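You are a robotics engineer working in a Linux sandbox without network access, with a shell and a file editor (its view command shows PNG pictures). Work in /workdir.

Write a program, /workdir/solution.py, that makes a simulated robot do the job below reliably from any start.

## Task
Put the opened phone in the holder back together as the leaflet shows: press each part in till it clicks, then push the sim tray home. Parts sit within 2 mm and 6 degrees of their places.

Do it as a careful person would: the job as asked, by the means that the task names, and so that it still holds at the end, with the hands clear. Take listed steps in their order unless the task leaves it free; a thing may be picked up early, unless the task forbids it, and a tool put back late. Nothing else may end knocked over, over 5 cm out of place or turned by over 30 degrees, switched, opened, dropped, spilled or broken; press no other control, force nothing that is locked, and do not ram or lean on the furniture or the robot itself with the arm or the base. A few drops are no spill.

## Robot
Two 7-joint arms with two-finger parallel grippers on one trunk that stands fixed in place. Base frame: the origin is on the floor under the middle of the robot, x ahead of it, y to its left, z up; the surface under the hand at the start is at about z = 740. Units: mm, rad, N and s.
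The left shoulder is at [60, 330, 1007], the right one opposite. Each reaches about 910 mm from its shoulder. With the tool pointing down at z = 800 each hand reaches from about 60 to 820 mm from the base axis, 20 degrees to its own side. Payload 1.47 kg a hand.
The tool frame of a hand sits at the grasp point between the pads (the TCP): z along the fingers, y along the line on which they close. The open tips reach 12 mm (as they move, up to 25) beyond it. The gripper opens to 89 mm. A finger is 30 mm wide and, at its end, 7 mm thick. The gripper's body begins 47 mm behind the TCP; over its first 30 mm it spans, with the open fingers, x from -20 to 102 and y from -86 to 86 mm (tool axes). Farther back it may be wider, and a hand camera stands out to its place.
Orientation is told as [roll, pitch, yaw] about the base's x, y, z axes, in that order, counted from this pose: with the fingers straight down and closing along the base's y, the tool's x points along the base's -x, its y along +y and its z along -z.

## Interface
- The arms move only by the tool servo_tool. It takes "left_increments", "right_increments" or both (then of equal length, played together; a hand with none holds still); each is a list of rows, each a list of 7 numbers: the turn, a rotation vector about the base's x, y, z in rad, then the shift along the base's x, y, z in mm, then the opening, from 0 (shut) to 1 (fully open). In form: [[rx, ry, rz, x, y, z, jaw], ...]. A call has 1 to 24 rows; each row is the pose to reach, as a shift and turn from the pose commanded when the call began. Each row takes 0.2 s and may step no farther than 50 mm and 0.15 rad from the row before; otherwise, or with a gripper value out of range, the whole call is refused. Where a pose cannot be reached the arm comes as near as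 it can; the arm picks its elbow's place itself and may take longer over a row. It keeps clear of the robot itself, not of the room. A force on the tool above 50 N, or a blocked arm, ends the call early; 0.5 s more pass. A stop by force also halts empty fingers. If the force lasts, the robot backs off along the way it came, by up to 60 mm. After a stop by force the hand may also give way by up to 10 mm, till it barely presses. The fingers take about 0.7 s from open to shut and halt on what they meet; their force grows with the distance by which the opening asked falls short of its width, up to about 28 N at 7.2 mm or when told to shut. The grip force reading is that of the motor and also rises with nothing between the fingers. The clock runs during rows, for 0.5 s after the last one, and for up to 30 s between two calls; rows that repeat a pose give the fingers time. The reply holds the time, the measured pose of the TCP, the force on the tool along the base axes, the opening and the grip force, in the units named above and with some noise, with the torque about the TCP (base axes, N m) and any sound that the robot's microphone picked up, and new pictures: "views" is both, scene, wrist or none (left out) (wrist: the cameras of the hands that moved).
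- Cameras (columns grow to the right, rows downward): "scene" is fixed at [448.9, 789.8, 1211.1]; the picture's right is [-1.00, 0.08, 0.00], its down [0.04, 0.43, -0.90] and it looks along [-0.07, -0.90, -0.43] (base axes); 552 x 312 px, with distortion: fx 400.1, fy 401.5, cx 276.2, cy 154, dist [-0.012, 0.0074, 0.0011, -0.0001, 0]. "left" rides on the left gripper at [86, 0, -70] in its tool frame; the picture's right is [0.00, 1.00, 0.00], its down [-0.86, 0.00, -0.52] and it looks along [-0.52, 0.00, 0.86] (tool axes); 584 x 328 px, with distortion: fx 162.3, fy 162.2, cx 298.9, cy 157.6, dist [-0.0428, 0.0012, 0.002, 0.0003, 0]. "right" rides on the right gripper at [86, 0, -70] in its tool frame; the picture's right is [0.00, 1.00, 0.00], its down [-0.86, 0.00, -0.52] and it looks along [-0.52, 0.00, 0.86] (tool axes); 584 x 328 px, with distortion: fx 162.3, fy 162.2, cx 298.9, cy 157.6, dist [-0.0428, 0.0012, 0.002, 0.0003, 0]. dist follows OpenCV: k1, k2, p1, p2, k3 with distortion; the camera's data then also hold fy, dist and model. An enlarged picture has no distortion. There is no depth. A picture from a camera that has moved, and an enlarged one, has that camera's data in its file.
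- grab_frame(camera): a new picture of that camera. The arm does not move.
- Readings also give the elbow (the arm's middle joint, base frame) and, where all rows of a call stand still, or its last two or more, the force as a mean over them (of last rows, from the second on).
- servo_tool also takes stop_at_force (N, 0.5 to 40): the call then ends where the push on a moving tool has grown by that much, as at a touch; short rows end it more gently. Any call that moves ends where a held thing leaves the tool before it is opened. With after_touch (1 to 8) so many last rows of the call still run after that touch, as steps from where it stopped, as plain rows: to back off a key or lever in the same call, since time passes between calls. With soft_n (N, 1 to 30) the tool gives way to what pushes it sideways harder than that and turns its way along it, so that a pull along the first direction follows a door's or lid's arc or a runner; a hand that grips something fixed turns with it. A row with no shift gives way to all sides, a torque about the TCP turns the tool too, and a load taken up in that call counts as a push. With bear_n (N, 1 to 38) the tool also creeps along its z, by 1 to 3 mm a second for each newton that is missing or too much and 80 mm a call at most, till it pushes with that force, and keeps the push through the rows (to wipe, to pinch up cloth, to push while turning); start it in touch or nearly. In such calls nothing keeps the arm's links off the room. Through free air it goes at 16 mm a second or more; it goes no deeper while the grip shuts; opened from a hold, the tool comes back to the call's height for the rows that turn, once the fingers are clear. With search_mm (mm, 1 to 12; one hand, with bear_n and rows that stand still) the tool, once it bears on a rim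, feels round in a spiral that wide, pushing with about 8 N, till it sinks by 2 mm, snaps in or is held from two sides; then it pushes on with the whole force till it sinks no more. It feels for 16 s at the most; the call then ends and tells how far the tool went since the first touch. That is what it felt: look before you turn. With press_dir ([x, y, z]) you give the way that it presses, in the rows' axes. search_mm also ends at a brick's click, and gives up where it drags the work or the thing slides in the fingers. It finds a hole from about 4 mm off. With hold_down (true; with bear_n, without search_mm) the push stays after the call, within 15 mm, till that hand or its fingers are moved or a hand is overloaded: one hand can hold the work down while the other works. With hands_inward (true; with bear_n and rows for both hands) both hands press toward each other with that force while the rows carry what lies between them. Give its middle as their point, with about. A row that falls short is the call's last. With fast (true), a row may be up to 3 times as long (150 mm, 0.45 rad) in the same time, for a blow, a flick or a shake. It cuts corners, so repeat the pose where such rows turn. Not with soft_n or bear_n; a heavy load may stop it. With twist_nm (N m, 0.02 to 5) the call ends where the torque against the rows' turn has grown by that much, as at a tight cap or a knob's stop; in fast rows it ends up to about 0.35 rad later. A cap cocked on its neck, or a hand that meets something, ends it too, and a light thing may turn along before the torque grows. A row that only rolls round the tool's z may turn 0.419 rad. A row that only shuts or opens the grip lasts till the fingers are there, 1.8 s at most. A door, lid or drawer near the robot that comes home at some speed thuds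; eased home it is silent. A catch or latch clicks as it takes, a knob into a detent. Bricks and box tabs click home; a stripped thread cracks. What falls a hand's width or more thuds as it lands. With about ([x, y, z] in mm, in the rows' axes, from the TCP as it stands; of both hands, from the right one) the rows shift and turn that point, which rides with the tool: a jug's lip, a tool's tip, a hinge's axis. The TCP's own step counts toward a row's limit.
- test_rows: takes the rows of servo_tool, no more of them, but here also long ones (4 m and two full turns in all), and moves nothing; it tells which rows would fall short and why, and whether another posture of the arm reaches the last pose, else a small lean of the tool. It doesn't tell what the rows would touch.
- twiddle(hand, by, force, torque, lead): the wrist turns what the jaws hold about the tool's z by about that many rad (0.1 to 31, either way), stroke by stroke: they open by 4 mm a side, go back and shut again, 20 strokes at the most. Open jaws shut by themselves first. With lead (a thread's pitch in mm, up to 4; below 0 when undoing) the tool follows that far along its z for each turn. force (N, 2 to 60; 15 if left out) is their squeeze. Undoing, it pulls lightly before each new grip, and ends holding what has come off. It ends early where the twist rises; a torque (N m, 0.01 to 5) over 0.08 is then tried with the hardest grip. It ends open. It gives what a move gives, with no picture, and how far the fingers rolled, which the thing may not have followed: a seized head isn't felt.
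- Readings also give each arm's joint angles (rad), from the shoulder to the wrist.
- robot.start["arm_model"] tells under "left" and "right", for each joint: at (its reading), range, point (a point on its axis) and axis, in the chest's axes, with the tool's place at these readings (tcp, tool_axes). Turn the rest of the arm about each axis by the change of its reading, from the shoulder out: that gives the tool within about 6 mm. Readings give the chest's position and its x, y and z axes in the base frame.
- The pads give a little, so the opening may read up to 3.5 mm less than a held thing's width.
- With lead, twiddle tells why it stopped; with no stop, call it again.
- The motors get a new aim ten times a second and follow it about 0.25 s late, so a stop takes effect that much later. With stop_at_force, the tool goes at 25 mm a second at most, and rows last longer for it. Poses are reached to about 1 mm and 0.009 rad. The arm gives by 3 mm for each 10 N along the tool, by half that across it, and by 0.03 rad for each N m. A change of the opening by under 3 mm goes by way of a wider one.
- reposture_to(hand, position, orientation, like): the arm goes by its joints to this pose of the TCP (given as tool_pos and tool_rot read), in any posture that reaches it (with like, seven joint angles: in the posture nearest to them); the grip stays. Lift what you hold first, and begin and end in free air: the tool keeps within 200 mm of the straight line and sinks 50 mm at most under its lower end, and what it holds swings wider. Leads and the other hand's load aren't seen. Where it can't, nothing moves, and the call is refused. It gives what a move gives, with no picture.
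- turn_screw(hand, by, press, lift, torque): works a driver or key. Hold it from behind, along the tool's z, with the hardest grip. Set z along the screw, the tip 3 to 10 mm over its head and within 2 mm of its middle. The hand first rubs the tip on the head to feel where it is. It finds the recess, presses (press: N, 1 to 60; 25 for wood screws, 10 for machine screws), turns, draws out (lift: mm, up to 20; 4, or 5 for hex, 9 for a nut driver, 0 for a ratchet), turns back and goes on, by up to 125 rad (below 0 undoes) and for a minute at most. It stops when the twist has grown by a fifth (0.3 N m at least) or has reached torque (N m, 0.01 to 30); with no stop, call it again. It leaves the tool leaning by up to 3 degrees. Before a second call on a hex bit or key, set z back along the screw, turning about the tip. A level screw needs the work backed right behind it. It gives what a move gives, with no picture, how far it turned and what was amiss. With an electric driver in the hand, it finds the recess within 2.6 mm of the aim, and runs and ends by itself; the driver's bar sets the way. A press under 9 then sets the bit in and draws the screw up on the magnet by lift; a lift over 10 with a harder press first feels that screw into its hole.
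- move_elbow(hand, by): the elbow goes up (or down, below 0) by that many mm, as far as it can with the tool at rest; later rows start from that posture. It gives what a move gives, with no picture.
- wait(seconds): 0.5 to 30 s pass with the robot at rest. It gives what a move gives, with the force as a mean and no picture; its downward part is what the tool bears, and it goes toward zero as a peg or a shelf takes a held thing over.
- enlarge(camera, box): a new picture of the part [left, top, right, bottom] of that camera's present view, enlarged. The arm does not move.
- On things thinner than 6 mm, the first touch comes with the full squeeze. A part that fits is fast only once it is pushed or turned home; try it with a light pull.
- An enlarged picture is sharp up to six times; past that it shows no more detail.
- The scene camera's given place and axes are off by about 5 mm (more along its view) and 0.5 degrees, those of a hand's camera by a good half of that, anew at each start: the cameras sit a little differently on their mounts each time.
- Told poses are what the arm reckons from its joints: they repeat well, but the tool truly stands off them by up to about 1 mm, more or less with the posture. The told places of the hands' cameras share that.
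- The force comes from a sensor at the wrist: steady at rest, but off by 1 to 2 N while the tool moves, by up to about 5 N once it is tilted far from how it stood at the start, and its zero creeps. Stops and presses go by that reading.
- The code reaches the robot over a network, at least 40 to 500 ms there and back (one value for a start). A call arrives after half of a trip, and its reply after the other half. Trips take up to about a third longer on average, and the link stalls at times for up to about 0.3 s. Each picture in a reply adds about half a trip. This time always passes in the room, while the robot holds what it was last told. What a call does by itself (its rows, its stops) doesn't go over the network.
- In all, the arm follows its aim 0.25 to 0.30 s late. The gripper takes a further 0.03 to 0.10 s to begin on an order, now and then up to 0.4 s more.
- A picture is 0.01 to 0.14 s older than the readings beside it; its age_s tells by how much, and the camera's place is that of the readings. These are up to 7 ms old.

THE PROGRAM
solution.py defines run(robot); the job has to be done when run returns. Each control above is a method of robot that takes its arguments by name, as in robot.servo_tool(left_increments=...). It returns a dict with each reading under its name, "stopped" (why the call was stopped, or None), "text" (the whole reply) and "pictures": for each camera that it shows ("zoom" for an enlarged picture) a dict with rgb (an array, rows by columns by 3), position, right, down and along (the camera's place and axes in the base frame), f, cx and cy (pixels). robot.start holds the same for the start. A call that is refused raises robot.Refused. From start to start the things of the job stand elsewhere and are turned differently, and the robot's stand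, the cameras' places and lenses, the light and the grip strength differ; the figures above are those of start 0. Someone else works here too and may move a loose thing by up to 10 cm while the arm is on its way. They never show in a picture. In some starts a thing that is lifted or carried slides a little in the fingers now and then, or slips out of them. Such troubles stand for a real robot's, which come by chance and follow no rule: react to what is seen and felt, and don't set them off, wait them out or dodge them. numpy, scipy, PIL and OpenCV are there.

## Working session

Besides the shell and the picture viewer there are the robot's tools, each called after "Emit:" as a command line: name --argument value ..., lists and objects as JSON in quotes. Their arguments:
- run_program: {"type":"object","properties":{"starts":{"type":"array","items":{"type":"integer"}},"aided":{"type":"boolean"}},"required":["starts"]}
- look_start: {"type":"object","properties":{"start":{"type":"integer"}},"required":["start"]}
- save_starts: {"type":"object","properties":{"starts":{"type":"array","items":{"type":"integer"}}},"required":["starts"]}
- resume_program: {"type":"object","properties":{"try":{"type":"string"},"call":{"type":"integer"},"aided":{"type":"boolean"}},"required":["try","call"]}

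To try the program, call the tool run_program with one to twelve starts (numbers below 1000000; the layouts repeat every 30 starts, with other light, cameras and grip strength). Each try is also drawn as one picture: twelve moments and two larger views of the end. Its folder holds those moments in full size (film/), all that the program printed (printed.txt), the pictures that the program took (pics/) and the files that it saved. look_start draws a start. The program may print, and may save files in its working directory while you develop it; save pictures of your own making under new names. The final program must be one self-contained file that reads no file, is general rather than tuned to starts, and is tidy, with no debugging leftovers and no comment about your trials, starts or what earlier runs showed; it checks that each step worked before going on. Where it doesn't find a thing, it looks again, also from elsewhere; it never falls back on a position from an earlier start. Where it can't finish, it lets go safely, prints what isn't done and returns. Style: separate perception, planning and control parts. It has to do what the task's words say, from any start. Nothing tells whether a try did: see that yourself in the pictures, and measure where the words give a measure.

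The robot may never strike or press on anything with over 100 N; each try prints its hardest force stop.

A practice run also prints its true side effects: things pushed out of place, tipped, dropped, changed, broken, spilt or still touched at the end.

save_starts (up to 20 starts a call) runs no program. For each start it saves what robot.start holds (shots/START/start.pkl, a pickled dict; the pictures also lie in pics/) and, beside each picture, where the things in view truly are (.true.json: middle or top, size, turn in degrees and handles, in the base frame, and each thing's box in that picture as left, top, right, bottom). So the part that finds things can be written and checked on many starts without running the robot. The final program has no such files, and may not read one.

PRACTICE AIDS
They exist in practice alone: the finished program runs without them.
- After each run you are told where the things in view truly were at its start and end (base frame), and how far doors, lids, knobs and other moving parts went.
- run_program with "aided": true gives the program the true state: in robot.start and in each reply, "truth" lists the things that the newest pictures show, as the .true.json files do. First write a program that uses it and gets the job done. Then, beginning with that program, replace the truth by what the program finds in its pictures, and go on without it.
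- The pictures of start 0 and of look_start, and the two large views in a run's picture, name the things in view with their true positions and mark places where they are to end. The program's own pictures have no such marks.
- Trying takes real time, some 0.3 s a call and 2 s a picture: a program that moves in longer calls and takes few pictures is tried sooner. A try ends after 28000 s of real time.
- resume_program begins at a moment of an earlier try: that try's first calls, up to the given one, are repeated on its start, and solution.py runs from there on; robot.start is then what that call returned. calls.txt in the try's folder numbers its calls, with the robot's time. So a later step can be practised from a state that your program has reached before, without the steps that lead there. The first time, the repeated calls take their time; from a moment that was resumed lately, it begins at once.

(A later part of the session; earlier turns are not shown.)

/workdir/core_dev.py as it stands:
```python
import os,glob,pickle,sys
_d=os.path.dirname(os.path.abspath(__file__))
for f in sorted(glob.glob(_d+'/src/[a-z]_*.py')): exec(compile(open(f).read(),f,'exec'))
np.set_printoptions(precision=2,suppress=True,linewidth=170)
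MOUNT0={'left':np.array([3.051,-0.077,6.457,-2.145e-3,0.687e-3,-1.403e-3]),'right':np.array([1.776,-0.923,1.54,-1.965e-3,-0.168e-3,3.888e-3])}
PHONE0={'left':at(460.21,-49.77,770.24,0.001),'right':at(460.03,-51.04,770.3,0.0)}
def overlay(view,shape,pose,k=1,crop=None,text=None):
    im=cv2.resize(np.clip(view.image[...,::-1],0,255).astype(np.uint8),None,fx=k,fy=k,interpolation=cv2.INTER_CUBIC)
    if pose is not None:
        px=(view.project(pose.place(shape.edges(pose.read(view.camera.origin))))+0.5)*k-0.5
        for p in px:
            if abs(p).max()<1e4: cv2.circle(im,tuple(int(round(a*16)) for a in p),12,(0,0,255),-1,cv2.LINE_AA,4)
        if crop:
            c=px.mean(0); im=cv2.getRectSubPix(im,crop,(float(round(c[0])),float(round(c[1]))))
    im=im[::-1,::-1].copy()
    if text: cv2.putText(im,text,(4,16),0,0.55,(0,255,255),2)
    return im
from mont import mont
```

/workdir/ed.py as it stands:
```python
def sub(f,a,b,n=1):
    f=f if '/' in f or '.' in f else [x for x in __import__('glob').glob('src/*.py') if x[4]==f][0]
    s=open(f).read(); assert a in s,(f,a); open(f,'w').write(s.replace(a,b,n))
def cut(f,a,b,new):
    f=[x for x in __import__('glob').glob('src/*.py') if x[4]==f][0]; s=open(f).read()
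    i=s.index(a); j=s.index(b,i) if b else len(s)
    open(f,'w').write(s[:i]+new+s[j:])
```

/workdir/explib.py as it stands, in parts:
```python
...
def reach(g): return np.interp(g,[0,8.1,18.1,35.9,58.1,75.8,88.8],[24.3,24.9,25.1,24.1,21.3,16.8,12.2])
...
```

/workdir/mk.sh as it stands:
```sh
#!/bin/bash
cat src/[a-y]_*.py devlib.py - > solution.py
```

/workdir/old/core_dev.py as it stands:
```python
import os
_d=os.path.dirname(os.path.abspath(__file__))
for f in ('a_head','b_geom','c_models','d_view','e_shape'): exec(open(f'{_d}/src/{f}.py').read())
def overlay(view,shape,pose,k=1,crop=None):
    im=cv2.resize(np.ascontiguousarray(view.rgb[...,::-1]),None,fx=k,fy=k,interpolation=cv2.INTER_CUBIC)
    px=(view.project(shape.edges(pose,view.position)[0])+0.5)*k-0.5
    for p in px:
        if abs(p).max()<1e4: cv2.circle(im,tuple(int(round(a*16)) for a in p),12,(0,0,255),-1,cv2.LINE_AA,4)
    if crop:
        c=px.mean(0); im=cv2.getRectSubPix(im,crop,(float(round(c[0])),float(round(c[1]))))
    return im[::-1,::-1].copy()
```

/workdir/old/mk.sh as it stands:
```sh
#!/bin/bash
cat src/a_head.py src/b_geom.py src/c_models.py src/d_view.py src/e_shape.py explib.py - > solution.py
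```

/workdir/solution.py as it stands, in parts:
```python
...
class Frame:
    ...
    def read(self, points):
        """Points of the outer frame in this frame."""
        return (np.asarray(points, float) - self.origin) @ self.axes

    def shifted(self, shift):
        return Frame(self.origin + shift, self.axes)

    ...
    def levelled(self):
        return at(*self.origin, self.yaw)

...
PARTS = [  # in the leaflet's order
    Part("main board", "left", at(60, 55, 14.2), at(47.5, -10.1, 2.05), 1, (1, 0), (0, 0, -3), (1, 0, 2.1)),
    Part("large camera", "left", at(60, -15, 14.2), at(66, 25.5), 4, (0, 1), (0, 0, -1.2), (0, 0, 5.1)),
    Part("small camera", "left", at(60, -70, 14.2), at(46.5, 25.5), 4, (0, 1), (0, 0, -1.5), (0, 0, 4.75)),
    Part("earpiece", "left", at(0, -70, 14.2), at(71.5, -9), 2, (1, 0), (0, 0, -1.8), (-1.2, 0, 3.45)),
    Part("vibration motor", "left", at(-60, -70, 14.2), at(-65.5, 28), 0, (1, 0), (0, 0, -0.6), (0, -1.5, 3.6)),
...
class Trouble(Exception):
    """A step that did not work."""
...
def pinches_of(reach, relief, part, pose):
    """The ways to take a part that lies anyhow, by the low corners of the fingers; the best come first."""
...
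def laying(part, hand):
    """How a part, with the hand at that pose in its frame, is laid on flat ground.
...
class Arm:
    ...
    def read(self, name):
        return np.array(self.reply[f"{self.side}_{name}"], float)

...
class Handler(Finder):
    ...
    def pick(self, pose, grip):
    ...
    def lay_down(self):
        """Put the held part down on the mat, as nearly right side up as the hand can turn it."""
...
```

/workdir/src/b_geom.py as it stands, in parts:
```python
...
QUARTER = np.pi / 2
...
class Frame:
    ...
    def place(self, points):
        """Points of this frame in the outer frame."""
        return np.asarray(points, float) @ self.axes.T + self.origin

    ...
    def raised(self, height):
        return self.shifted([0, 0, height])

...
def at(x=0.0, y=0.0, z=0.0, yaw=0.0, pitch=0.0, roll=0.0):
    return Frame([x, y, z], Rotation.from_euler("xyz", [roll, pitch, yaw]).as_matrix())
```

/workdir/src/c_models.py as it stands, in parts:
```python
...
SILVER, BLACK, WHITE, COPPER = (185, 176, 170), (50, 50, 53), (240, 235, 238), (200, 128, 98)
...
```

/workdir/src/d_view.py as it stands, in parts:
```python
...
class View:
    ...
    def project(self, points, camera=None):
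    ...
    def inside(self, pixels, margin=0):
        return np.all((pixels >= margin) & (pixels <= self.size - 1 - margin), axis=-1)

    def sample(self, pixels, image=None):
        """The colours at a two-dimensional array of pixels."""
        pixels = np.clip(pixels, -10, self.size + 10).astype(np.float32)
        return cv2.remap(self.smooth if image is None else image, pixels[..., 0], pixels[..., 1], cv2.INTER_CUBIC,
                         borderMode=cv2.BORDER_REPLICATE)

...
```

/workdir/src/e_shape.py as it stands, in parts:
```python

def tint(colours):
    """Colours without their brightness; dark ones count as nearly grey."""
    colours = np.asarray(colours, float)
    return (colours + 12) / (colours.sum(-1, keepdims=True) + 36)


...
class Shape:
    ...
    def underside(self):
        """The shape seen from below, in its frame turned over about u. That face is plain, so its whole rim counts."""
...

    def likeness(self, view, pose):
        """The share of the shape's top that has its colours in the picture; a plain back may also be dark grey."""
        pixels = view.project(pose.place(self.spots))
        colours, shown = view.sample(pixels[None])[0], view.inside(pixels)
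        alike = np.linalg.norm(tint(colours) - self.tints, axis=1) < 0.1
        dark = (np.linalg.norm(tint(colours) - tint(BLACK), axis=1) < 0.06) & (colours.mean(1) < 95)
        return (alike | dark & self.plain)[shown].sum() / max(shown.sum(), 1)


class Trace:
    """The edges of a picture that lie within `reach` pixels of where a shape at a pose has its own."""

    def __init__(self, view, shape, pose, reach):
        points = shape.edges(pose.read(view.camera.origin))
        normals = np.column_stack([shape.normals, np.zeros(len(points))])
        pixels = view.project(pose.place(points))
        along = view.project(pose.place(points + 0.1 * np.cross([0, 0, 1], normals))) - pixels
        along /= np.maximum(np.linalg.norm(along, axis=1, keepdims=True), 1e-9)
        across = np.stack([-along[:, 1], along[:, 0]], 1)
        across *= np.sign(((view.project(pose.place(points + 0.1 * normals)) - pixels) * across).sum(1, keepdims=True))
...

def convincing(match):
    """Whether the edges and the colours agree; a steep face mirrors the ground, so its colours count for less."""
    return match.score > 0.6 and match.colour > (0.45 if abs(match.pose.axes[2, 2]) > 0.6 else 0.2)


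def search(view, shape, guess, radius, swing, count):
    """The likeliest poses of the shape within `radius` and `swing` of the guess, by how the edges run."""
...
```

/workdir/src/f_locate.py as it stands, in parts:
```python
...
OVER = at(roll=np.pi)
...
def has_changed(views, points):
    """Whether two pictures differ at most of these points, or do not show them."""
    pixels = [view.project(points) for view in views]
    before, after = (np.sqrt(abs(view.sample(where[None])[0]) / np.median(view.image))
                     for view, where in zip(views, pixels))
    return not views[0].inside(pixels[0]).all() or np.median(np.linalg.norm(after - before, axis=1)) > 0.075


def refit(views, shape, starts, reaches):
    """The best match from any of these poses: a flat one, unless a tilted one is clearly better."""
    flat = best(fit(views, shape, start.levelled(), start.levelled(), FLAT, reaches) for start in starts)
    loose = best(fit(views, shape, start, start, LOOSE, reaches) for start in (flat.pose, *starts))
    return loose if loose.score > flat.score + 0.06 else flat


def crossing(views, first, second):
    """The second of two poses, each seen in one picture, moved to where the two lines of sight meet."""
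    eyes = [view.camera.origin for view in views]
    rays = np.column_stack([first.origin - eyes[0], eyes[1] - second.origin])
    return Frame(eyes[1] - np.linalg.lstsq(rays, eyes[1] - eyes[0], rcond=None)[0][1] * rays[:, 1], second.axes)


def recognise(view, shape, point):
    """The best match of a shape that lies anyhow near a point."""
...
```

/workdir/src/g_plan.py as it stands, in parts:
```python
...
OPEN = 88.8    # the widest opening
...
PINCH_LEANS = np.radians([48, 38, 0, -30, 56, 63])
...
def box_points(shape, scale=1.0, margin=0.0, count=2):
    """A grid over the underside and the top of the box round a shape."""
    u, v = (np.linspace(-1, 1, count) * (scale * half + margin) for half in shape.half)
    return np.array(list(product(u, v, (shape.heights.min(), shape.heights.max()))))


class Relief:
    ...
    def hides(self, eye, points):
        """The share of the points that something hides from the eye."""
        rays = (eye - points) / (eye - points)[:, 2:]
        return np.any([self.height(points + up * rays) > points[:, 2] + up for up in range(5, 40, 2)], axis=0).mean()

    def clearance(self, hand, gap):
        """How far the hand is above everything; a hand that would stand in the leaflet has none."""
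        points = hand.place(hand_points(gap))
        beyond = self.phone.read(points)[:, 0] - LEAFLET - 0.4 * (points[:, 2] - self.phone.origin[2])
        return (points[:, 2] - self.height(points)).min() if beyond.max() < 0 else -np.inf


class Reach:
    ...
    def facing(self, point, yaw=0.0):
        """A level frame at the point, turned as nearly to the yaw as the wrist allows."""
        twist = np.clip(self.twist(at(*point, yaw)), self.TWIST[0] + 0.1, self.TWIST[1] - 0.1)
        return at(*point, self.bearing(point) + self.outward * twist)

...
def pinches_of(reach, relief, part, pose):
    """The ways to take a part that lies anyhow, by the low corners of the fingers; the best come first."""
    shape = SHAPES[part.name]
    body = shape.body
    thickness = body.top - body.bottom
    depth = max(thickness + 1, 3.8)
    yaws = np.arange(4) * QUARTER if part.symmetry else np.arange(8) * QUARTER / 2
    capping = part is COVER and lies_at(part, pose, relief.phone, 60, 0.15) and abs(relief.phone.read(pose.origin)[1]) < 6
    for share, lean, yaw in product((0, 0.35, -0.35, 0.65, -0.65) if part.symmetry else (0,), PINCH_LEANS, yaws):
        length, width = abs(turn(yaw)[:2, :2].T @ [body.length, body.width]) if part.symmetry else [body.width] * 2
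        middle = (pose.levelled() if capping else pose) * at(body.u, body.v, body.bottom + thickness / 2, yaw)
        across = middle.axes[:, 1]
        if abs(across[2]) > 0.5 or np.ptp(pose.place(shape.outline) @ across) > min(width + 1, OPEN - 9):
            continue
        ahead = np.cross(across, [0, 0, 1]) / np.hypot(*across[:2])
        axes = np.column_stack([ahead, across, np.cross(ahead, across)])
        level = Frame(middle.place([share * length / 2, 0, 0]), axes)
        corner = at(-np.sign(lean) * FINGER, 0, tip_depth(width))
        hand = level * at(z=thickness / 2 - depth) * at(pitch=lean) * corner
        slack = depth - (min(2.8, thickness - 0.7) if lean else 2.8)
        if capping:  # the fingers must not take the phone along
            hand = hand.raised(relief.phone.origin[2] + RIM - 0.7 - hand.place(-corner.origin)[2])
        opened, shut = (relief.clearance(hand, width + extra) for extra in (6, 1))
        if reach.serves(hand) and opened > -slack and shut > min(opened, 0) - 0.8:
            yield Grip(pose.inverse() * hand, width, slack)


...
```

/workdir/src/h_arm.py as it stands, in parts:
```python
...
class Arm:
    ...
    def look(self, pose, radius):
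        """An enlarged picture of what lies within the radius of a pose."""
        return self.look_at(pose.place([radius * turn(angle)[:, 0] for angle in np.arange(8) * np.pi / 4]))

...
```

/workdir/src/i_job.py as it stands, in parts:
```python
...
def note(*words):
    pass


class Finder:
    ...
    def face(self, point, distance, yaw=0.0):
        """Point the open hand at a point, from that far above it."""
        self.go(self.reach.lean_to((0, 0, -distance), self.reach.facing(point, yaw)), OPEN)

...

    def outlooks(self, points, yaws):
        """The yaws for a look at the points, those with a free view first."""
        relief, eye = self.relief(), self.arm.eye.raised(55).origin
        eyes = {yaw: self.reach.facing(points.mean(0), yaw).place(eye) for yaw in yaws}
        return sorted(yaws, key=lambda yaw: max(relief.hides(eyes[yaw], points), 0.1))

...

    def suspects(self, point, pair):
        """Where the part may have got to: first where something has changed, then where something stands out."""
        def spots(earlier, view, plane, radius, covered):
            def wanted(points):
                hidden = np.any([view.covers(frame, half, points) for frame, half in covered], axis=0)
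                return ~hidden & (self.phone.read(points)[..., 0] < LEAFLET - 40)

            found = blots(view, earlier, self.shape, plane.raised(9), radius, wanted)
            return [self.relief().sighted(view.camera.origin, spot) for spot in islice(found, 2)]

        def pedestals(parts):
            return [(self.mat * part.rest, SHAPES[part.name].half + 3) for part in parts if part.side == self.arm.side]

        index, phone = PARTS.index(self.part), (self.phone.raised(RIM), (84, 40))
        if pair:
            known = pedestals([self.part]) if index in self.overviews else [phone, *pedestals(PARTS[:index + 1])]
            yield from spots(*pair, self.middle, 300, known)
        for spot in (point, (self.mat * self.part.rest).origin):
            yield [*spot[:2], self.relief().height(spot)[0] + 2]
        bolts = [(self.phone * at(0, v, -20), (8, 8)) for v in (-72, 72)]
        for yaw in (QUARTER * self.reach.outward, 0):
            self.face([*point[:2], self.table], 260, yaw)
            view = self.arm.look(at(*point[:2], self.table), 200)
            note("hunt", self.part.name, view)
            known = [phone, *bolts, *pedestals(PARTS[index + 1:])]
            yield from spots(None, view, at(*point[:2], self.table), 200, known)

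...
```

```bash
cd /workdir; python - <<'EOF'
from ed import *
cut('e','    def likeness(self','\n\nclass Trace','''    def likeness(self, view, pose):
        """The share of the shape's top that has its colours in the picture.

        A steep face gets little light. A plain back may also be dark grey, and where it is steep it mirrors the ground.
        """
        pixels, steep = view.project(pose.place(self.spots)), abs(pose.axes[2, 2]) < STEEP
        colours, shown = view.sample(pixels[None])[0], view.inside(pixels)
        alike = np.linalg.norm(tint(colours) - self.tints, axis=1) < (0.18 if steep else 0.1)
        dark = (np.linalg.norm(tint(colours) - tint(BLACK), axis=1) < 0.06) & (colours.mean(1) < 95)
        return (alike | (dark | steep) & self.plain)[shown].sum() / max(shown.sum(), 1)
''')
sub('e','''def tint(colours):''','''STEEP = 0.6  # the cosine of the tilt from which a face counts as steep


def tint(colours):''')
sub('e','''def convincing(match):
    """Whether the edges and the colours agree; a steep face mirrors the ground, so its colours count for less."""
    return match.score > 0.6 and match.colour > (0.45 if abs(match.pose.axes[2, 2]) > 0.6 else 0.2)
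''','''def convincing(match, score=0.6, colour=0.45):
    """Whether the edges and the colours agree; those of a steep face count for less."""
    return match.score > score and match.colour > (colour if abs(match.pose.axes[2, 2]) > STEEP else 0.35)
''')
cut('i','    def outlooks(self','    def suspects(self','''    def outlooks(self, points, yaws, back=0):
        """Where to hold the hand over, that far back from the points, to see them from those yaws; free views first."""
        relief, eye = self.relief(), self.arm.eye.raised(55).origin
        middle = np.maximum(points.mean(0), [-np.inf, -np.inf, self.table + 8])
        spots = [self.reach.facing(at(*middle, yaw).place([-back, 0, 0]), yaw) for yaw in yaws]
        return sorted((spot for spot in spots if relief.clearance(spot.raised(55), OPEN) > 3),
                      key=lambda spot: max(relief.hides(spot.place(eye), points), 0.1))

    def confirm(self, shape, pose):
        """Look closely at what may be the shape, from two sides. Gives its pose, or None if it is something else."""
        if pose.tilt > 0.5:
            yaws = np.arctan2(*-pose.axes[1::-1, 2]) + np.array([-0.55, 0.55, 0, -1.1, 1.1])
        else:
            yaws = np.array([0, 1.4, 2.3, 3.2, 4.1, 4.9]) * self.reach.outward
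        views = []
        for spot in self.outlooks(pose.place(shape.outline), yaws, 55 * (pose.tilt > 1.1))[:2]:
            self.face(spot.origin, 55, spot.yaw)
            views.append(self.arm.look(at(*pose.origin), shape.radius + 14))
            starts = [pose, *search(views[-1], shape, pose, 14, 0.2, 2)]
            match = refit(views[-1:], shape, starts + [start * at(yaw=np.pi) for start in starts[1:2]], (8, 5, 3, 3))
            note("confirm", self.part.name, match, views[-1], pose, dict(under=shape is not self.shape))
            if not convincing(match):
                return None
            pose, first = match.pose, pose
        if len(views) < 2:
            return None
        match = refit(views, shape, [crossing(views, first, pose)], (8, 5, 3, 3))
        note("* both", self.part.name, match, match.pose.origin[2] - self.table, np.degrees(match.pose.tilt))
        return match.pose if convincing(match, 0.5, 0.62) else None

    def identify(self, point, pair):
        """The pose of the part if it lies near the point, on its top, its back or its side; else None.

        An empty pocket looks much like a part's back, so that counts only where a pair of overviews shows a change.
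        """
        for spot in self.outlooks(point + box_points(self.shape, 0, 5), np.array([0, 2.1, 4.2]) * self.reach.outward):
            self.face(spot.origin, 55 + self.shape.radius / 2, spot.yaw)
            view, scores = self.arm.look(at(*point), self.shape.radius + 18), [0]
            for shape, side in ((self.shape, at()), (self.shape.underside(), OVER)):
                match = recognise(view, shape, point)
                note("suspect", self.part.name, match, view, np.degrees(match.pose.tilt), dict(under=side is OVER, point=point))
                pose = convincing(match, 0.68) and self.confirm(shape, match.pose)
                if pose and (side is not OVER or not pair or has_changed(pair, pose.place(shape.spots))):
                    return pose * side
                scores.append(match.score * (match.colour > 0.1 and not pose))
            if max(scores) < 0.5:
                break
        return None

''')
sub('i',"for spot in islice(found, 2)]","for spot in islice(found, 3 if earlier else 2)]")
sub('g',"""    for share, lean, yaw in product((0, 0.35, -0.35, 0.65, -0.65) if part.symmetry else (0,), PINCH_LEANS, yaws):
""","""    shares = (0, 0.35, -0.35, 0.65, -0.65) if part.symmetry else (0,)
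    if part is RIBBON and pose.tilt > QUARTER:  # on its back, only its plugs stand up
        shares = (0.95, -0.95)
    for share, lean, yaw in product(shares, PINCH_LEANS, yaws):
""")
EOF
python lz.py 050_start405 3 .85 23 24 25 26 27 28; grep -an "^suspect\|^confirm" runs/050_start405/notes.txt | head
```

```text
56:suspect ribbon [505.6 164.6 746.9 -64.1] s0.61 c0.90 0.00 #24
57:suspect ribbon [506.3 164.4 746.1 -64.1] s1.00 c0.96 0.00 #25
58:confirm ribbon [ 0.3 -0.2  0.5 -0.  -0.   0. ] s0.99 c0.96 #26
59:confirm ribbon [-0.2 -0.  -0.4 -0.   0.   0. ] s0.98 c0.97 #27
70:suspect ribbon [503.1 163.9 747.1 -66. ] s0.61 c0.90 0.00 #30
71:suspect ribbon [503.8 163.8 746.3 -66. ] s1.00 c0.96 0.00 #31
72:confirm ribbon [ 0.5  0.1  0.   0.   0.  -0. ] s0.95 c0.96 #32
73:confirm ribbon [ 0.  -0.  -0.  -0.   0.   0.1] s0.99 c0.97 #33
84:suspect ribbon [498.9 162.2 753.  -68.2] s0.62 c0.85 5.19 #36
85:suspect ribbon [502.2 163.4 746.4 112.9] s1.00 c0.96 0.00 #37
```

View /workdir/pics/a.png

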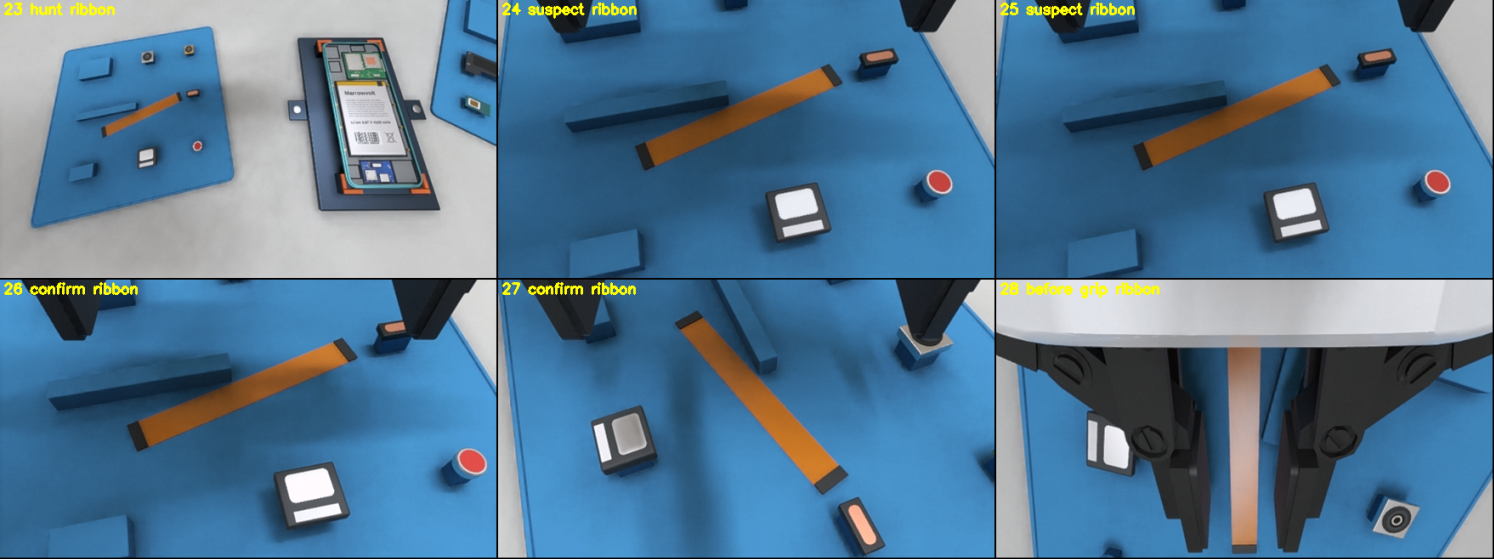

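```bash
cd /workdir; cat > tail_d.py <<'EOF'
# random drops of all parts, some stood on edge or flipped first
import random
STAND=[]; PD=.6; _F3=Fitter
class Fitter(_F3):
    def fit(s,part):
        s.stand=part.name in STAND; super().fit(part)
    def advance(s,pose,failures):
        if s.stand:
            s.stand=False; fake=pose*at(z=s.shape.body.top)*OVER
            grips=sorted(pinches_of(s.reach,s.relief(),s.part,fake),key=lambda g:laying(s.part,g.hand)[1])
            if grips:
                s.pick(fake,grips[0]); s.lay_down(); note('* STOOD'); s.whereabouts=s.whereabouts.levelled().shifted([4,4,0]); raise Trouble('stood on purpose')
        return super().advance(pose,failures)
_run3=run
def run(robot):
    global ONLY
    rnd=random.Random(int(robot.start['pictures']['left']['rgb'].astype(int).sum()))
    ONLY=ONLY or [p.name for p in PARTS]
    STAND.append(rnd.choice(['large camera','small camera','earpiece','loudspeaker']))
    if rnd.random()<.5: FLIP.append('ribbon')
    for p in PARTS:
        if p.name not in STAND+FLIP:
            DROPS[p.name]=[(round(rnd.uniform(.03,.97),2),round(rnd.uniform(-15,15))) for _ in range(2 if p is MOTOR else rnd.random()<PD)]
    _run3(robot)
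EOF
(cat tail_t.py tail_d.py; echo "LIMIT=2000") | ./mk.sh; python -c "import ast;ast.parse(open('solution.py').read())"; cp -r src old/src_052
```

```text
(no output)
```

Emit:
run_program --starts '[450,451,453,455,457,459,462,464,467,470,473,477]' --aided true

```text
start 450: the program ran to its end; ended at 2467 s after 1261 calls; force stops 0; side effects: none; picture: runs/052_start450/film.png
truly, at the start (base frame, mm): loaded sim tray middle [342.0, -291.0, 755.0], turned -69.0 degrees; green main board middle [481.0, 265.0, 755.0], turned -80.0 degrees; large silver camera middle [493.0, 196.0, 757.0], turned -80.0 degrees; small gold camera middle [503.0, 142.0, 756.0], turned -80.0 degrees; black earpiece middle [444.0, 131.0, 756.0], turned -80.0 degrees; blue charging board middle [363.0, 244.0, 756.0], turned -80.0 degrees; grey loudspeaker middle [375.0, 175.0, 756.0], turned -80.0 degrees; silver phone battery middle [480.0, -243.0, 756.0], turned -69.0 degrees; orange ribbon link middle [425.0, 235.0, 754.0], turned 10.0 degrees; black board shield middle [398.0, -274.0, 755.0], turned -69.0 degrees; teal back cover middle [468.0, -376.0, 759.0], turned -69.0 degrees; blue small parts mat middle [431.0, 200.0, 747.0], turned -80.0 degrees; opened teal phone middle [460.0, -50.0, 772.0], turned -90.0 degrees; blue large parts mat middle [450.0, -327.0, 750.0], turned -69.0 degrees; phone leaflet middle [788.0, 53.0, 873.0], turned -99.0 degrees
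truly, at the end (base frame, mm): loaded sim tray middle [342.0, -291.0, 755.0], turned -69.0 degrees; green main board middle [508.0, -60.0, 773.0], turned -90.0 degrees; large silver camera middle [526.0, -24.0, 773.0], turned -91.0 degrees; black earpiece middle [531.0, -59.0, 772.0], turned 90.0 degrees; blue charging board middle [395.0, -45.0, 772.0], turned -91.0 degrees; grey loudspeaker middle [395.0, -73.0, 772.0], turned -90.0 degrees; silver phone battery middle [448.0, -50.0, 772.0], turned -90.0 degrees; orange ribbon link middle [447.0, -45.0, 774.0], turned -89.0 degrees; black board shield middle [507.0, -60.0, 775.0], turned -91.0 degrees; teal back cover middle [467.0, -177.0, 744.0], turned -83.0 degrees; opened teal phone middle [460.0, -50.0, 772.0], turned -90.0 degrees; blue large parts mat middle [450.0, -327.0, 750.0], turned -69.0 degrees; blue small parts mat middle [432.0, 200.0, 747.0], turned -80.0 degrees; phone leaflet middle [788.0, 53.0, 873.0], turned -99.0 degrees
FAILED ['TIME UP']
real 2001 s

start 451: the program ran to its end; ended at 2184 s after 1211 calls; force stops 0; side effects: none; picture: runs/052_start451/film.png
truly, at the start (base frame, mm): loaded sim tray middle [466.0, -288.0, 755.0], turned -70.0 degrees; green main board middle [587.0, 188.0, 755.0], turned -86.0 degrees; large silver camera middle [592.0, 118.0, 757.0], turned -86.0 degrees; small gold camera middle [595.0, 63.0, 756.0], turned -86.0 degrees; blue charging board middle [468.0, 180.0, 756.0], turned -86.0 degrees; grey loudspeaker middle [472.0, 110.0, 756.0], turned -86.0 degrees; silver phone battery middle [605.0, -242.0, 756.0], turned -70.0 degrees; orange ribbon link middle [529.0, 164.0, 754.0], turned 4.0 degrees; black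 board shield middle [522.0, -272.0, 755.0], turned -70.0 degrees; teal back cover middle [591.0, -374.0, 759.0], turned -70.0 degrees; blue small parts mat middle [531.0, 129.0, 747.0], turned -86.0 degrees; opened teal phone middle [610.0, -100.0, 772.0], turned -90.0 degrees
truly, at the end (base frame, mm): orange ribbon link middle [597.0, -95.0, 774.0], turned 91.0 degrees; teal back cover middle [610.0, -100.0, 775.0], turned -90.0 degrees; blue large parts mat middle [574.0, -326.0, 750.0], turned -70.0 degrees; blue small parts mat middle [531.0, 129.0, 747.0], turned -86.0 degrees; opened teal phone middle [610.0, -100.0, 772.0], turned -90.0 degrees
FAILED ['vibration motor:False']
real 1890 s

start 453: the program ran to its end; ended at 2301 s after 1097 calls; force stops 0; side effects: none; picture: runs/052_start453/film.png
truly, at the start (base frame, mm): loaded sim tray middle [363.0, -233.0, 755.0], turned -77.0 degrees; green main board middle [629.0, 203.0, 755.0], turned -106.0 degrees; large silver camera middle [610.0, 136.0, 757.0], turned -106.0 degrees; small gold camera middle [594.0, 83.0, 756.0], turned -106.0 degrees; black earpiece middle [536.0, 100.0, 756.0], turned -106.0 degrees; round vibration motor middle [479.0, 117.0, 756.0], turned -106.0 degrees; blue charging board middle [514.0, 237.0, 756.0], turned -106.0 degrees; grey loudspeaker middle [494.0, 170.0, 756.0], turned -106.0 degrees; silver phone battery middle [506.0, -204.0, 756.0], turned -77.0 degrees; orange ribbon link middle [566.0, 201.0, 754.0], turned -16.0 degrees; black board shield middle [421.0, -224.0, 755.0], turned -77.0 degrees; teal back cover middle [477.0, -334.0, 759.0], turned -77.0 degrees; blue small parts mat middle [556.0, 167.0, 747.0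], turned -106.0 degrees; opened teal phone middle [510.0, -50.0, 772.0], turned -90.0 degrees; blue large parts mat middle [465.0, -283.0, 750.0], turned -77.0 degrees
truly, at the end (base frame, mm): loaded sim tray middle [359.0, -247.0, 750.0], turned -4.0 degrees; small gold camera middle [615.0, 131.0, 760.0], turned 162.0 degrees; grey loudspeaker middle [445.0, -73.0, 772.0], turned -90.0 degrees; orange ribbon link middle [497.0, -46.0, 774.0], turned -89.0 degrees; teal back cover middle [510.0, -50.0, 775.0], turned -90.0 degrees; blue large parts mat middle [465.0, -283.0, 750.0], turned -77.0 degrees; opened teal phone middle [510.0, -50.0, 772.0], turned -90.0 degrees; blue small parts mat middle [558.0, 167.0, 747.0], turned -106.0 degrees
FAILED ['small camera:False', 'TIME UP']
real 2001 s

start 455: the program ran to its end; ended at 2162 s after 1073 calls; force stops 0; side effects: none; picture: runs/052_start455/film.png
truly, at the start (base frame, mm): loaded sim tray middle [499.0, -191.0, 755.0], turned -111.0 degrees; green main board middle [683.0, 204.0, 755.0], turned -120.0 degrees; large silver camera middle [649.0, 143.0, 757.0], turned -120.0 degrees; small gold camera middle [621.0, 95.0, 756.0], turned -120.0 degrees; black earpiece middle [569.0, 125.0, 756.0], turned -120.0 degrees; blue charging board middle [579.0, 263.0, 756.0], turned -120.0 degrees; grey loudspeaker middle [545.0, 203.0, 756.0], turned -120.0 degrees; silver phone battery middle [634.0, -246.0, 756.0], turned -111.0 degrees; orange ribbon link middle [621.0, 216.0, 754.0], turned -30.0 degrees; black board shield middle [552.0, -215.0, 755.0], turned -111.0 degrees; teal back cover middle [538.0, -338.0, 759.0], turned -111.0 degrees; opened teal phone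 middle [510.0, -50.0, 772.0], turned -90.0 degrees; blue large parts mat middle [556.0, -289.0, 750.0], turned -111.0 degrees; blue small parts mat middle [604.0, 186.0, 747.0], turned -120.0 degrees
truly, at the end (base frame, mm): loaded sim tray middle [558.0, -73.0, 771.0], turned -90.0 degrees; orange ribbon link middle [497.0, -45.0, 774.0], turned -90.0 degrees; teal back cover middle [510.0, -50.0, 775.0], turned -90.0 degrees; blue large parts mat middle [556.0, -289.0, 750.0], turned -111.0 degrees; blue small parts mat middle [604.0, 186.0, 747.0], turned -120.0 degrees; opened teal phone middle [510.0, -50.0, 772.0], turned -90.0 degrees
FAILED ['vibration motor:False']
real 1864 s

start 457: the program ran to its end; ended at 2371 s after 1303 calls; force stops 0; side effects: none; picture: runs/052_start457/film.png
truly, at the start (base frame, mm): loaded sim tray middle [500.0, -274.0, 755.0], turned -94.0 degrees; green main board middle [638.0, 153.0, 755.0], turned -93.0 degrees; large silver camera middle [635.0, 83.0, 757.0], turned -93.0 degrees; small gold camera middle [632.0, 28.0, 756.0], turned -93.0 degrees; black earpiece middle [572.0, 31.0, 756.0], turned -93.0 degrees; blue charging board middle [519.0, 159.0, 756.0], turned -93.0 degrees; grey loudspeaker middle [515.0, 90.0, 756.0], turned -93.0 degrees; silver phone battery middle [645.0, -289.0, 756.0], turned -94.0 degrees; orange ribbon link middle [577.0, 136.0, 754.0], turned -3.0 degrees; black board shield middle [557.0, -282.0, 755.0], turned -94.0 degrees; teal back cover middle [579.0, -404.0, 759.0], turned -94.0 degrees; blue small parts mat middle [576.0, 101.0, 747.0], turned -93.0 degrees; opened teal phone middle [610.0, -100.0, 772.0], turned -90.0 degrees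; blue large parts mat middle [582.0, -352.0, 750.0], turned -94.0 degrees
truly, at the end (base frame, mm): loaded sim tray middle [500.0, -274.0, 755.0], turned -94.0 degrees; green main board middle [658.0, -109.0, 773.0], turned -90.0 degrees; large silver camera middle [676.0, -74.0, 773.0], turned -179.0 degrees; small gold camera middle [657.0, -74.0, 773.0], turned -87.0 degrees; black earpiece middle [682.0, -108.0, 772.0], turned -89.0 degrees; round vibration motor middle [545.0, -72.0, 772.0], turned -42.0 degrees; blue charging board middle [545.0, -95.0, 772.0], turned -90.0 degrees; grey loudspeaker middle [545.0, -123.0, 772.0], turned -90.0 degrees; silver phone battery middle [598.0, -100.0, 772.0], turned -90.0 degrees; orange ribbon link middle [587.0, -41.0, 749.0], turned -106.0 degrees; black board shield middle [557.0, -282.0, 755.0], turned -94.0 degrees; teal back cover middle [579.0, -404.0, 759.0], turned -94.0 degrees; opened teal phone middle [610.0, -100.0, 772.0], turned -90.0 degrees; blue small parts mat middle [577.0, 101.0, 747.0], turned -93.0 degrees; blue large parts mat middle [582.0, -352.0, 750.0], turned -94.0 degrees; phone leaflet middle [881.0, -11.0, 873.0], turned -102.0 degrees
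FAILED ['TIME UP']
real 2000 s

start 459: the program ran to its end; ended at 2488 s after 1243 calls; force stops 0; side effects: sp flex is still touched; picture: runs/052_start459/film.png
truly, at the start (base frame, mm): loaded sim tray middle [496.0, -306.0, 755.0], turned -74.0 degrees; green main board middle [642.0, 190.0, 755.0], turned -63.0 degrees; large silver camera middle [673.0, 127.0, 757.0], turned -63.0 degrees; small gold camera middle [698.0, 78.0, 756.0], turned -63.0 degrees; black earpiece middle [645.0, 51.0, 756.0], turned -63.0 degrees; blue charging board middle [535.0, 135.0, 756.0], turned -63.0 degrees; grey loudspeaker middle [567.0, 73.0, 756.0], turned -63.0 degrees; silver phone battery middle [638.0, -271.0, 756.0], turned -74.0 degrees; orange ribbon link middle [597.0, 145.0, 754.0], turned 27.0 degrees; black board shield middle [553.0, -295.0, 755.0], turned -74.0 degrees; teal back cover middle [615.0, -402.0, 759.0], turned -74.0 degrees; opened teal phone middle [560.0, -150.0, 772.0], turned -90.0 degrees; blue small parts mat middle [613.0, 113.0, 747.0], turned -63.0 degrees; blue large parts mat middle [600.0, -352.0, 750.0], turned -74.0 degrees
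truly, at the end (base frame, mm): loaded sim tray middle [496.0, -306.0, 755.0], turned -74.0 degrees; green main board middle [607.0, -160.0, 773.0], turned -90.0 degrees; large silver camera middle [626.0, -125.0, 774.0], turned -92.0 degrees; small gold camera middle [606.0, -124.0, 773.0], turned 0.0 degrees; black earpiece middle [631.0, -159.0, 772.0], turned -88.0 degrees; grey loudspeaker middle [494.0, -173.0, 772.0], turned -90.0 degrees; silver phone battery middle [547.0, -150.0, 772.0], turned -90.0 degrees; orange ribbon link middle [536.0, 180.0, 745.0], turned 134.0 degrees; black board shield middle [553.0, -295.0, 755.0], turned -74.0 degrees; teal back cover middle [615.0, -402.0, 759.0], turned -74.0 degrees; blue small parts mat middle [613.0, 113.0, 747.0], turned -63.0 degrees; blue large parts mat middle [600.0, -352.0, 750.0], turned -74.0 degrees; opened teal phone middle [560.0, -150.0, 772.0], turned -90.0 degrees
FAILED ['small camera:False', 'TIME UP']
real 2001 s

start 462: the program ran to its end; ended at 2319 s after 1240 calls; force stops 0; side effects: none; picture: runs/052_start462/film.png
truly, at the start (base frame, mm): loaded sim tray middle [592.0, -266.0, 755.0], turned -85.0 degrees; green main board middle [762.0, 177.0, 755.0], turned -112.0 degrees; large silver camera middle [737.0, 112.0, 757.0], turned -112.0 degrees; small gold camera middle [716.0, 61.0, 756.0], turned -112.0 degrees; black earpiece middle [661.0, 83.0, 756.0], turned -112.0 degrees; blue charging board middle [651.0, 222.0, 756.0], turned -112.0 degrees; grey loudspeaker middle [625.0, 156.0, 756.0], turned -112.0 degrees; silver phone battery middle [738.0, -258.0, 756.0], turned -85.0 degrees; orange ribbon link middle [699.0, 181.0,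 754.0], turned -22.0 degrees; black board shield middle [651.0, -265.0, 755.0], turned -85.0 degrees; teal back cover middle [690.0, -382.0, 759.0], turned -85.0 degrees; blue small parts mat middle [686.0, 148.0, 747.0], turned -112.0 degrees; opened teal phone middle [660.0, -100.0, 772.0], turned -90.0 degrees
truly, at the end (base frame, mm): loaded sim tray middle [703.0, -124.0, 771.0], turned -89.0 degrees; large silver camera middle [733.0, 67.0, 747.0], turned -27.0 degrees; orange ribbon link middle [642.0, -95.0, 776.0], turned 90.0 degrees; teal back cover middle [656.0, -100.0, 777.0], turned -90.0 degrees; blue large parts mat middle [686.0, -330.0, 750.0], turned -85.0 degrees; blue small parts mat middle [686.0, 148.0, 747.0], turned -112.0 degrees; opened teal phone middle [656.0, -100.0, 774.0], turned -90.0 degrees
FAILED ['large camera:False']
real 1984 s

start 464: the program ran to its end; ended at 2241 s after 1075 calls; force stops 0; side effects: sp motor on the floor; picture: runs/052_start464/film.png
truly, at the start (base frame, mm): loaded sim tray middle [461.0, -131.0, 755.0], turned -77.0 degrees; green main board middle [510.0, 351.0, 755.0], turned -60.0 degrees; large silver camera middle [545.0, 291.0, 757.0], turned -60.0 degrees; small gold camera middle [573.0, 243.0, 756.0], turned -60.0 degrees; blue charging board middle [406.0, 291.0, 756.0], turned -60.0 degrees; grey loudspeaker middle [441.0, 230.0, 756.0], turned -60.0 degrees; silver phone battery middle [604.0, -101.0, 756.0], turned -77.0 degrees; orange ribbon link middle [468.0, 304.0, 754.0], turned 30.0 degrees; black board shield middle [518.0, -122.0, 755.0], turned -77.0 degrees; teal back cover middle [576.0, -231.0, 759.0], turned -77.0 degrees; opened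 teal phone middle [510.0, 50.0, 772.0], turned -90.0 degrees; blue large parts mat middle [563.0, -181.0, 750.0], turned -77.0 degrees; blue small parts mat middle [486.0, 273.0, 747.0], turned -60.0 degrees
truly, at the end (base frame, mm): loaded sim tray middle [423.0, -148.0, 741.0], turned -75.0 degrees; green main board middle [558.0, 40.0, 773.0], turned -90.0 degrees; large silver camera middle [576.0, 76.0, 773.0], turned -90.0 degrees; small gold camera middle [557.0, 76.0, 773.0], turned 1.0 degrees; black earpiece middle [582.0, 41.0, 772.0], turned -90.0 degrees; blue charging board middle [445.0, 55.0, 772.0], turned -91.0 degrees; grey loudspeaker middle [445.0, 27.0, 772.0], turned -91.0 degrees; silver phone battery middle [498.0, 50.0, 772.0], turned -90.0 degrees; orange ribbon link middle [497.0, 55.0, 774.0], turned -90.0 degrees; black board shield middle [539.0, -29.0, 746.0], turned -90.0 degrees; teal back cover middle [510.0, 50.0, 775.0], turned -90.0 degrees; blue large parts mat middle [563.0, -181.0, 750.0], turned -77.0 degrees; opened teal phone middle [510.0, 50.0, 772.0], turned -90.0 degrees; blue small parts mat middle [486.0, 273.0, 747.0], turned -60.0 degrees; phone leaflet middle [874.0, 62.0, 873.0], turned -90.0 degrees
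FAILED ['vibration motor:False', 'shield:False', 'TIME UP']
real 2004 s

start 467: the program ran to its end; ended at 2038 s after 924 calls; force stops 0; side effects: sp motor on the floor; sp lower is still touched; picture: runs/052_start467/film.png
truly, at the start (base frame, mm): loaded sim tray middle [424.0, -245.0, 755.0], turned -78.0 degrees; green main board middle [638.0, 195.0, 755.0], turned -117.0 degrees; large silver camera middle [607.0, 133.0, 757.0], turned -117.0 degrees; small gold camera middle [582.0, 84.0, 756.0], turned -117.0 degrees; black earpiece middle [528.0, 111.0, 756.0], turned -117.0 degrees; blue charging board middle [532.0, 250.0, 756.0], turned -117.0 degrees; grey loudspeaker middle [500.0, 188.0, 756.0], turned -117.0 degrees; silver phone battery middle [568.0, -219.0, 756.0], turned -78.0 degrees; orange ribbon link middle [576.0, 205.0, 754.0], turned -27.0 degrees; black board shield middle [482.0, -237.0, 755.0], turned -78.0 degrees; teal back cover middle [536.0, -349.0, 759.0], turned -78.0 degrees; opened teal phone middle [510.0, -50.0, 772.0], turned -90.0 degrees; blue large parts mat middle [525.0, -298.0, 750.0], turned -78.0 degrees; blue small parts mat middle [560.0, 174.0, 747.0], turned -117.0 degrees
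truly, at the end (base frame, mm): loaded sim tray middle [424.0, -245.0, 755.0], turned -78.0 degrees; green main board middle [557.0, -60.0, 773.0], turned -90.0 degrees; large silver camera middle [576.0, -25.0, 773.0], turned -92.0 degrees; small gold camera middle [556.0, -25.0, 773.0], turned 0.0 degrees; black earpiece middle [581.0, -59.0, 772.0], turned -89.0 degrees; blue charging board middle [532.0, 249.0, 777.0], turned -117.0 degrees; grey loudspeaker middle [500.0, 188.0, 756.0], turned -117.0 degrees; silver phone battery middle [568.0, -219.0, 756.0], turned -78.0 degrees; orange ribbon link middle [576.0, 205.0, 754.0], turned -27.0 degrees; black board shield middle [482.0, -237.0, 755.0], turned -78.0 degrees; teal back cover middle [536.0, -349.0, 759.0], turned -78.0 degrees; blue small parts mat middle [560.0, 174.0, 747.0], turned -117.0 degrees; blue large parts mat middle [525.0, -298.0, 750.0], turned -78.0 degrees; opened teal phone middle [510.0, -50.0, 772.0], turned -90.0 degrees; phone leaflet middle [859.0, 61.0, 873.0], turned -90.0 degrees
FAILED ['vibration motor:False', 'TIME UP']
real 2001 s

start 470: the program ran to its end; ended at 2354 s after 1189 calls; force stops 0; side effects: none; picture: runs/052_start470/film.png
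truly, at the start (base frame, mm): loaded sim tray middle [409.0, -197.0, 755.0], turned -115.0 degrees; green main board middle [434.0, 249.0, 755.0], turned -89.0 degrees; large silver camera middle [435.0, 179.0, 757.0], turned -89.0 degrees; small gold camera middle [435.0, 124.0, 756.0], turned -89.0 degrees; black earpiece middle [375.0, 123.0, 756.0], turned -89.0 degrees; round vibration motor middle [315.0, 123.0, 756.0], turned -89.0 degrees; blue charging board middle [314.0, 248.0, 756.0], turned -89.0 degrees; grey loudspeaker middle [315.0, 178.0, 756.0], turned -89.0 degrees; silver phone battery middle [541.0, -262.0, 756.0], turned -115.0 degrees; orange ribbon link middle [374.0, 228.0, 754.0], turned 1.0 degrees; black board shield middle [461.0, -225.0, 755.0], turned -115.0 degrees; teal back cover middle [438.0, -347.0, 759.0], turned -115.0 degrees; blue small parts mat middle [374.0, 193.0, 747.0], turned -89.0 degrees; opened teal phone middle [460.0, -50.0, 772.0], turned -90.0 degrees; blue large parts mat middle [459.0, -300.0, 750.0], turned -115.0 degrees
truly, at the end (base frame, mm): green main board middle [507.0, -60.0, 773.0], turned -90.0 degrees; large silver camera middle [526.0, -24.0, 773.0], turned -89.0 degrees; small gold camera middle [506.0, -24.0, 773.0], turned -91.0 degrees; black earpiece middle [531.0, -59.0, 772.0], turned -91.0 degrees; blue charging board middle [394.0, -45.0, 772.0], turned -90.0 degrees; grey loudspeaker middle [394.0, -73.0, 772.0], turned -91.0 degrees; silver phone battery middle [447.0, -50.0, 772.0], turned -90.0 degrees; orange ribbon link middle [446.0, -45.0, 774.0], turned -90.0 degrees; black board shield middle [487.0, -181.0, 744.0], turned -110.0 degrees; teal back cover middle [438.0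, -347.0, 759.0], turned -115.0 degrees; opened teal phone middle [460.0, -50.0, 772.0], turned -90.0 degrees; blue large parts mat middle [459.0, -300.0, 750.0], turned -115.0 degrees; phone leaflet middle [743.0, -132.0, 873.0], turned -89.0 degrees; blue small parts mat middle [374.0, 191.0, 747.0], turned -89.0 degrees
FAILED ['TIME UP']
real 2001 s

start 473: the program ran to its end; ended at 1838 s after 938 calls; force stops 0; side effects: none; picture: runs/052_start473/film.png
truly, at the start (base frame, mm): loaded sim tray middle [489.0, -366.0, 755.0], turned -71.0 degrees; green main board middle [591.0, 154.0, 755.0], turned -80.0 degrees; large silver camera middle [603.0, 85.0, 757.0], turned -80.0 degrees; small gold camera middle [613.0, 31.0, 756.0], turned -80.0 degrees; black earpiece middle [554.0, 20.0, 756.0], turned -80.0 degrees; blue charging board middle [473.0, 133.0, 756.0], turned -80.0 degrees; grey loudspeaker middle [485.0, 64.0, 756.0], turned -80.0 degrees; silver phone battery middle [628.0, -321.0, 756.0], turned -71.0 degrees; orange ribbon link middle [535.0, 124.0, 754.0], turned 10.0 degrees; black board shield middle [545.0, -350.0, 755.0], turned -71.0 degrees; teal back cover middle [613.0, -453.0, 759.0], turned -71.0 degrees; opened teal phone middle [610.0, -150.0, 772.0], turned -90.0 degrees; blue large parts mat middle [596.0, -404.0, 750.0], turned -71.0 degrees; blue small parts mat middle [541.0, 89.0, 747.0], turned -80.0 degrees; phone leaflet middle [915.0, -106.0, 873.0], turned -77.0 degrees
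truly, at the end (base frame, mm): orange ribbon link middle [597.0, -145.0, 774.0], turned 88.0 degrees; teal back cover middle [610.0, -149.0, 775.0], turned -90.0 degrees; blue large parts mat middle [596.0, -404.0, 750.0], turned -71.0 degrees; opened teal phone middle [610.0, -149.0, 772.0], turned -90.0 degrees; blue small parts mat middle [541.0, 89.0, 747.0], turned -80.0 degrees
FAILED []
real 1550 s

start 477: the program ran to its end; ended at 2185 s after 1168 calls; force stops 0; side effects: sp frame is still touched; sp main is still touched; picture: runs/052_start477/film.png
truly, at the start (base frame, mm): loaded sim tray middle [594.0, -88.0, 755.0], turned -113.0 degrees; green main board middle [756.0, 322.0, 755.0], turned -109.0 degrees; large silver camera middle [733.0, 256.0, 757.0], turned -109.0 degrees; small gold camera middle [715.0, 204.0, 756.0], turned -109.0 degrees; black earpiece middle [659.0, 224.0, 756.0], turned -109.0 degrees; round vibration motor middle [602.0, 243.0, 756.0], turned -109.0 degrees; blue charging board middle [643.0, 361.0, 756.0], turned -109.0 degrees; grey loudspeaker middle [620.0, 295.0, 756.0], turned -109.0 degrees; silver phone battery middle [726.0, -150.0, 756.0], turned -113.0 degrees; orange ribbon link middle [693.0, 323.0, 754.0], turned -19.0 degrees; black board shield middle [645.0, -115.0, 755.0], turned -113.0 degrees; teal back cover middle [625.0, -237.0, 759.0], turned -113.0 degrees; opened teal phone middle [660.0, 50.0, 772.0], turned -90.0 degrees; blue large parts mat middle [646.0, -189.0, 750.0], turned -113.0 degrees; blue small parts mat middle [682.0, 290.0, 747.0], turned -109.0 degrees
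truly, at the end (base frame, mm): loaded sim tray middle [594.0, -88.0, 755.0], turned -113.0 degrees; green main board middle [703.0, 40.0, 774.0], turned -90.0 degrees; large silver camera middle [721.0, 76.0, 773.0], turned 89.0 degrees; small gold camera middle [702.0, 79.0, 774.0], turned -93.0 degrees; black earpiece middle [726.0, 42.0, 772.0], turned 89.0 degrees; round vibration motor middle [590.0, 79.0, 775.0], turned -95.0 degrees; blue charging board middle [590.0, 56.0, 776.0], turned -91.0 degrees; grey loudspeaker middle [590.0, 28.0, 776.0], turned -90.0 degrees; silver phone battery middle [643.0, 51.0, 774.0], turned -90.0 degrees; orange ribbon link middle [646.0, 52.0, 776.0], turned -92.0 degrees; black board shield middle [702.0, 39.0, 776.0], turned -90.0 degrees; teal back cover middle [625.0, -237.0, 759.0], turned -113.0 degrees; opened teal phone middle [655.0, 51.0, 774.0], turned -90.0 degrees; blue small parts mat middle [663.0, 268.0, 747.0], turned -108.0 degrees; blue large parts mat middle [646.0, -189.0, 750.0], turned -113.0 degrees; phone leaflet middle [960.0, -14.0, 873.0], turned -86.0 degrees
FAILED ['ribbon:False', 'TIME UP']
real 2005 s
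```

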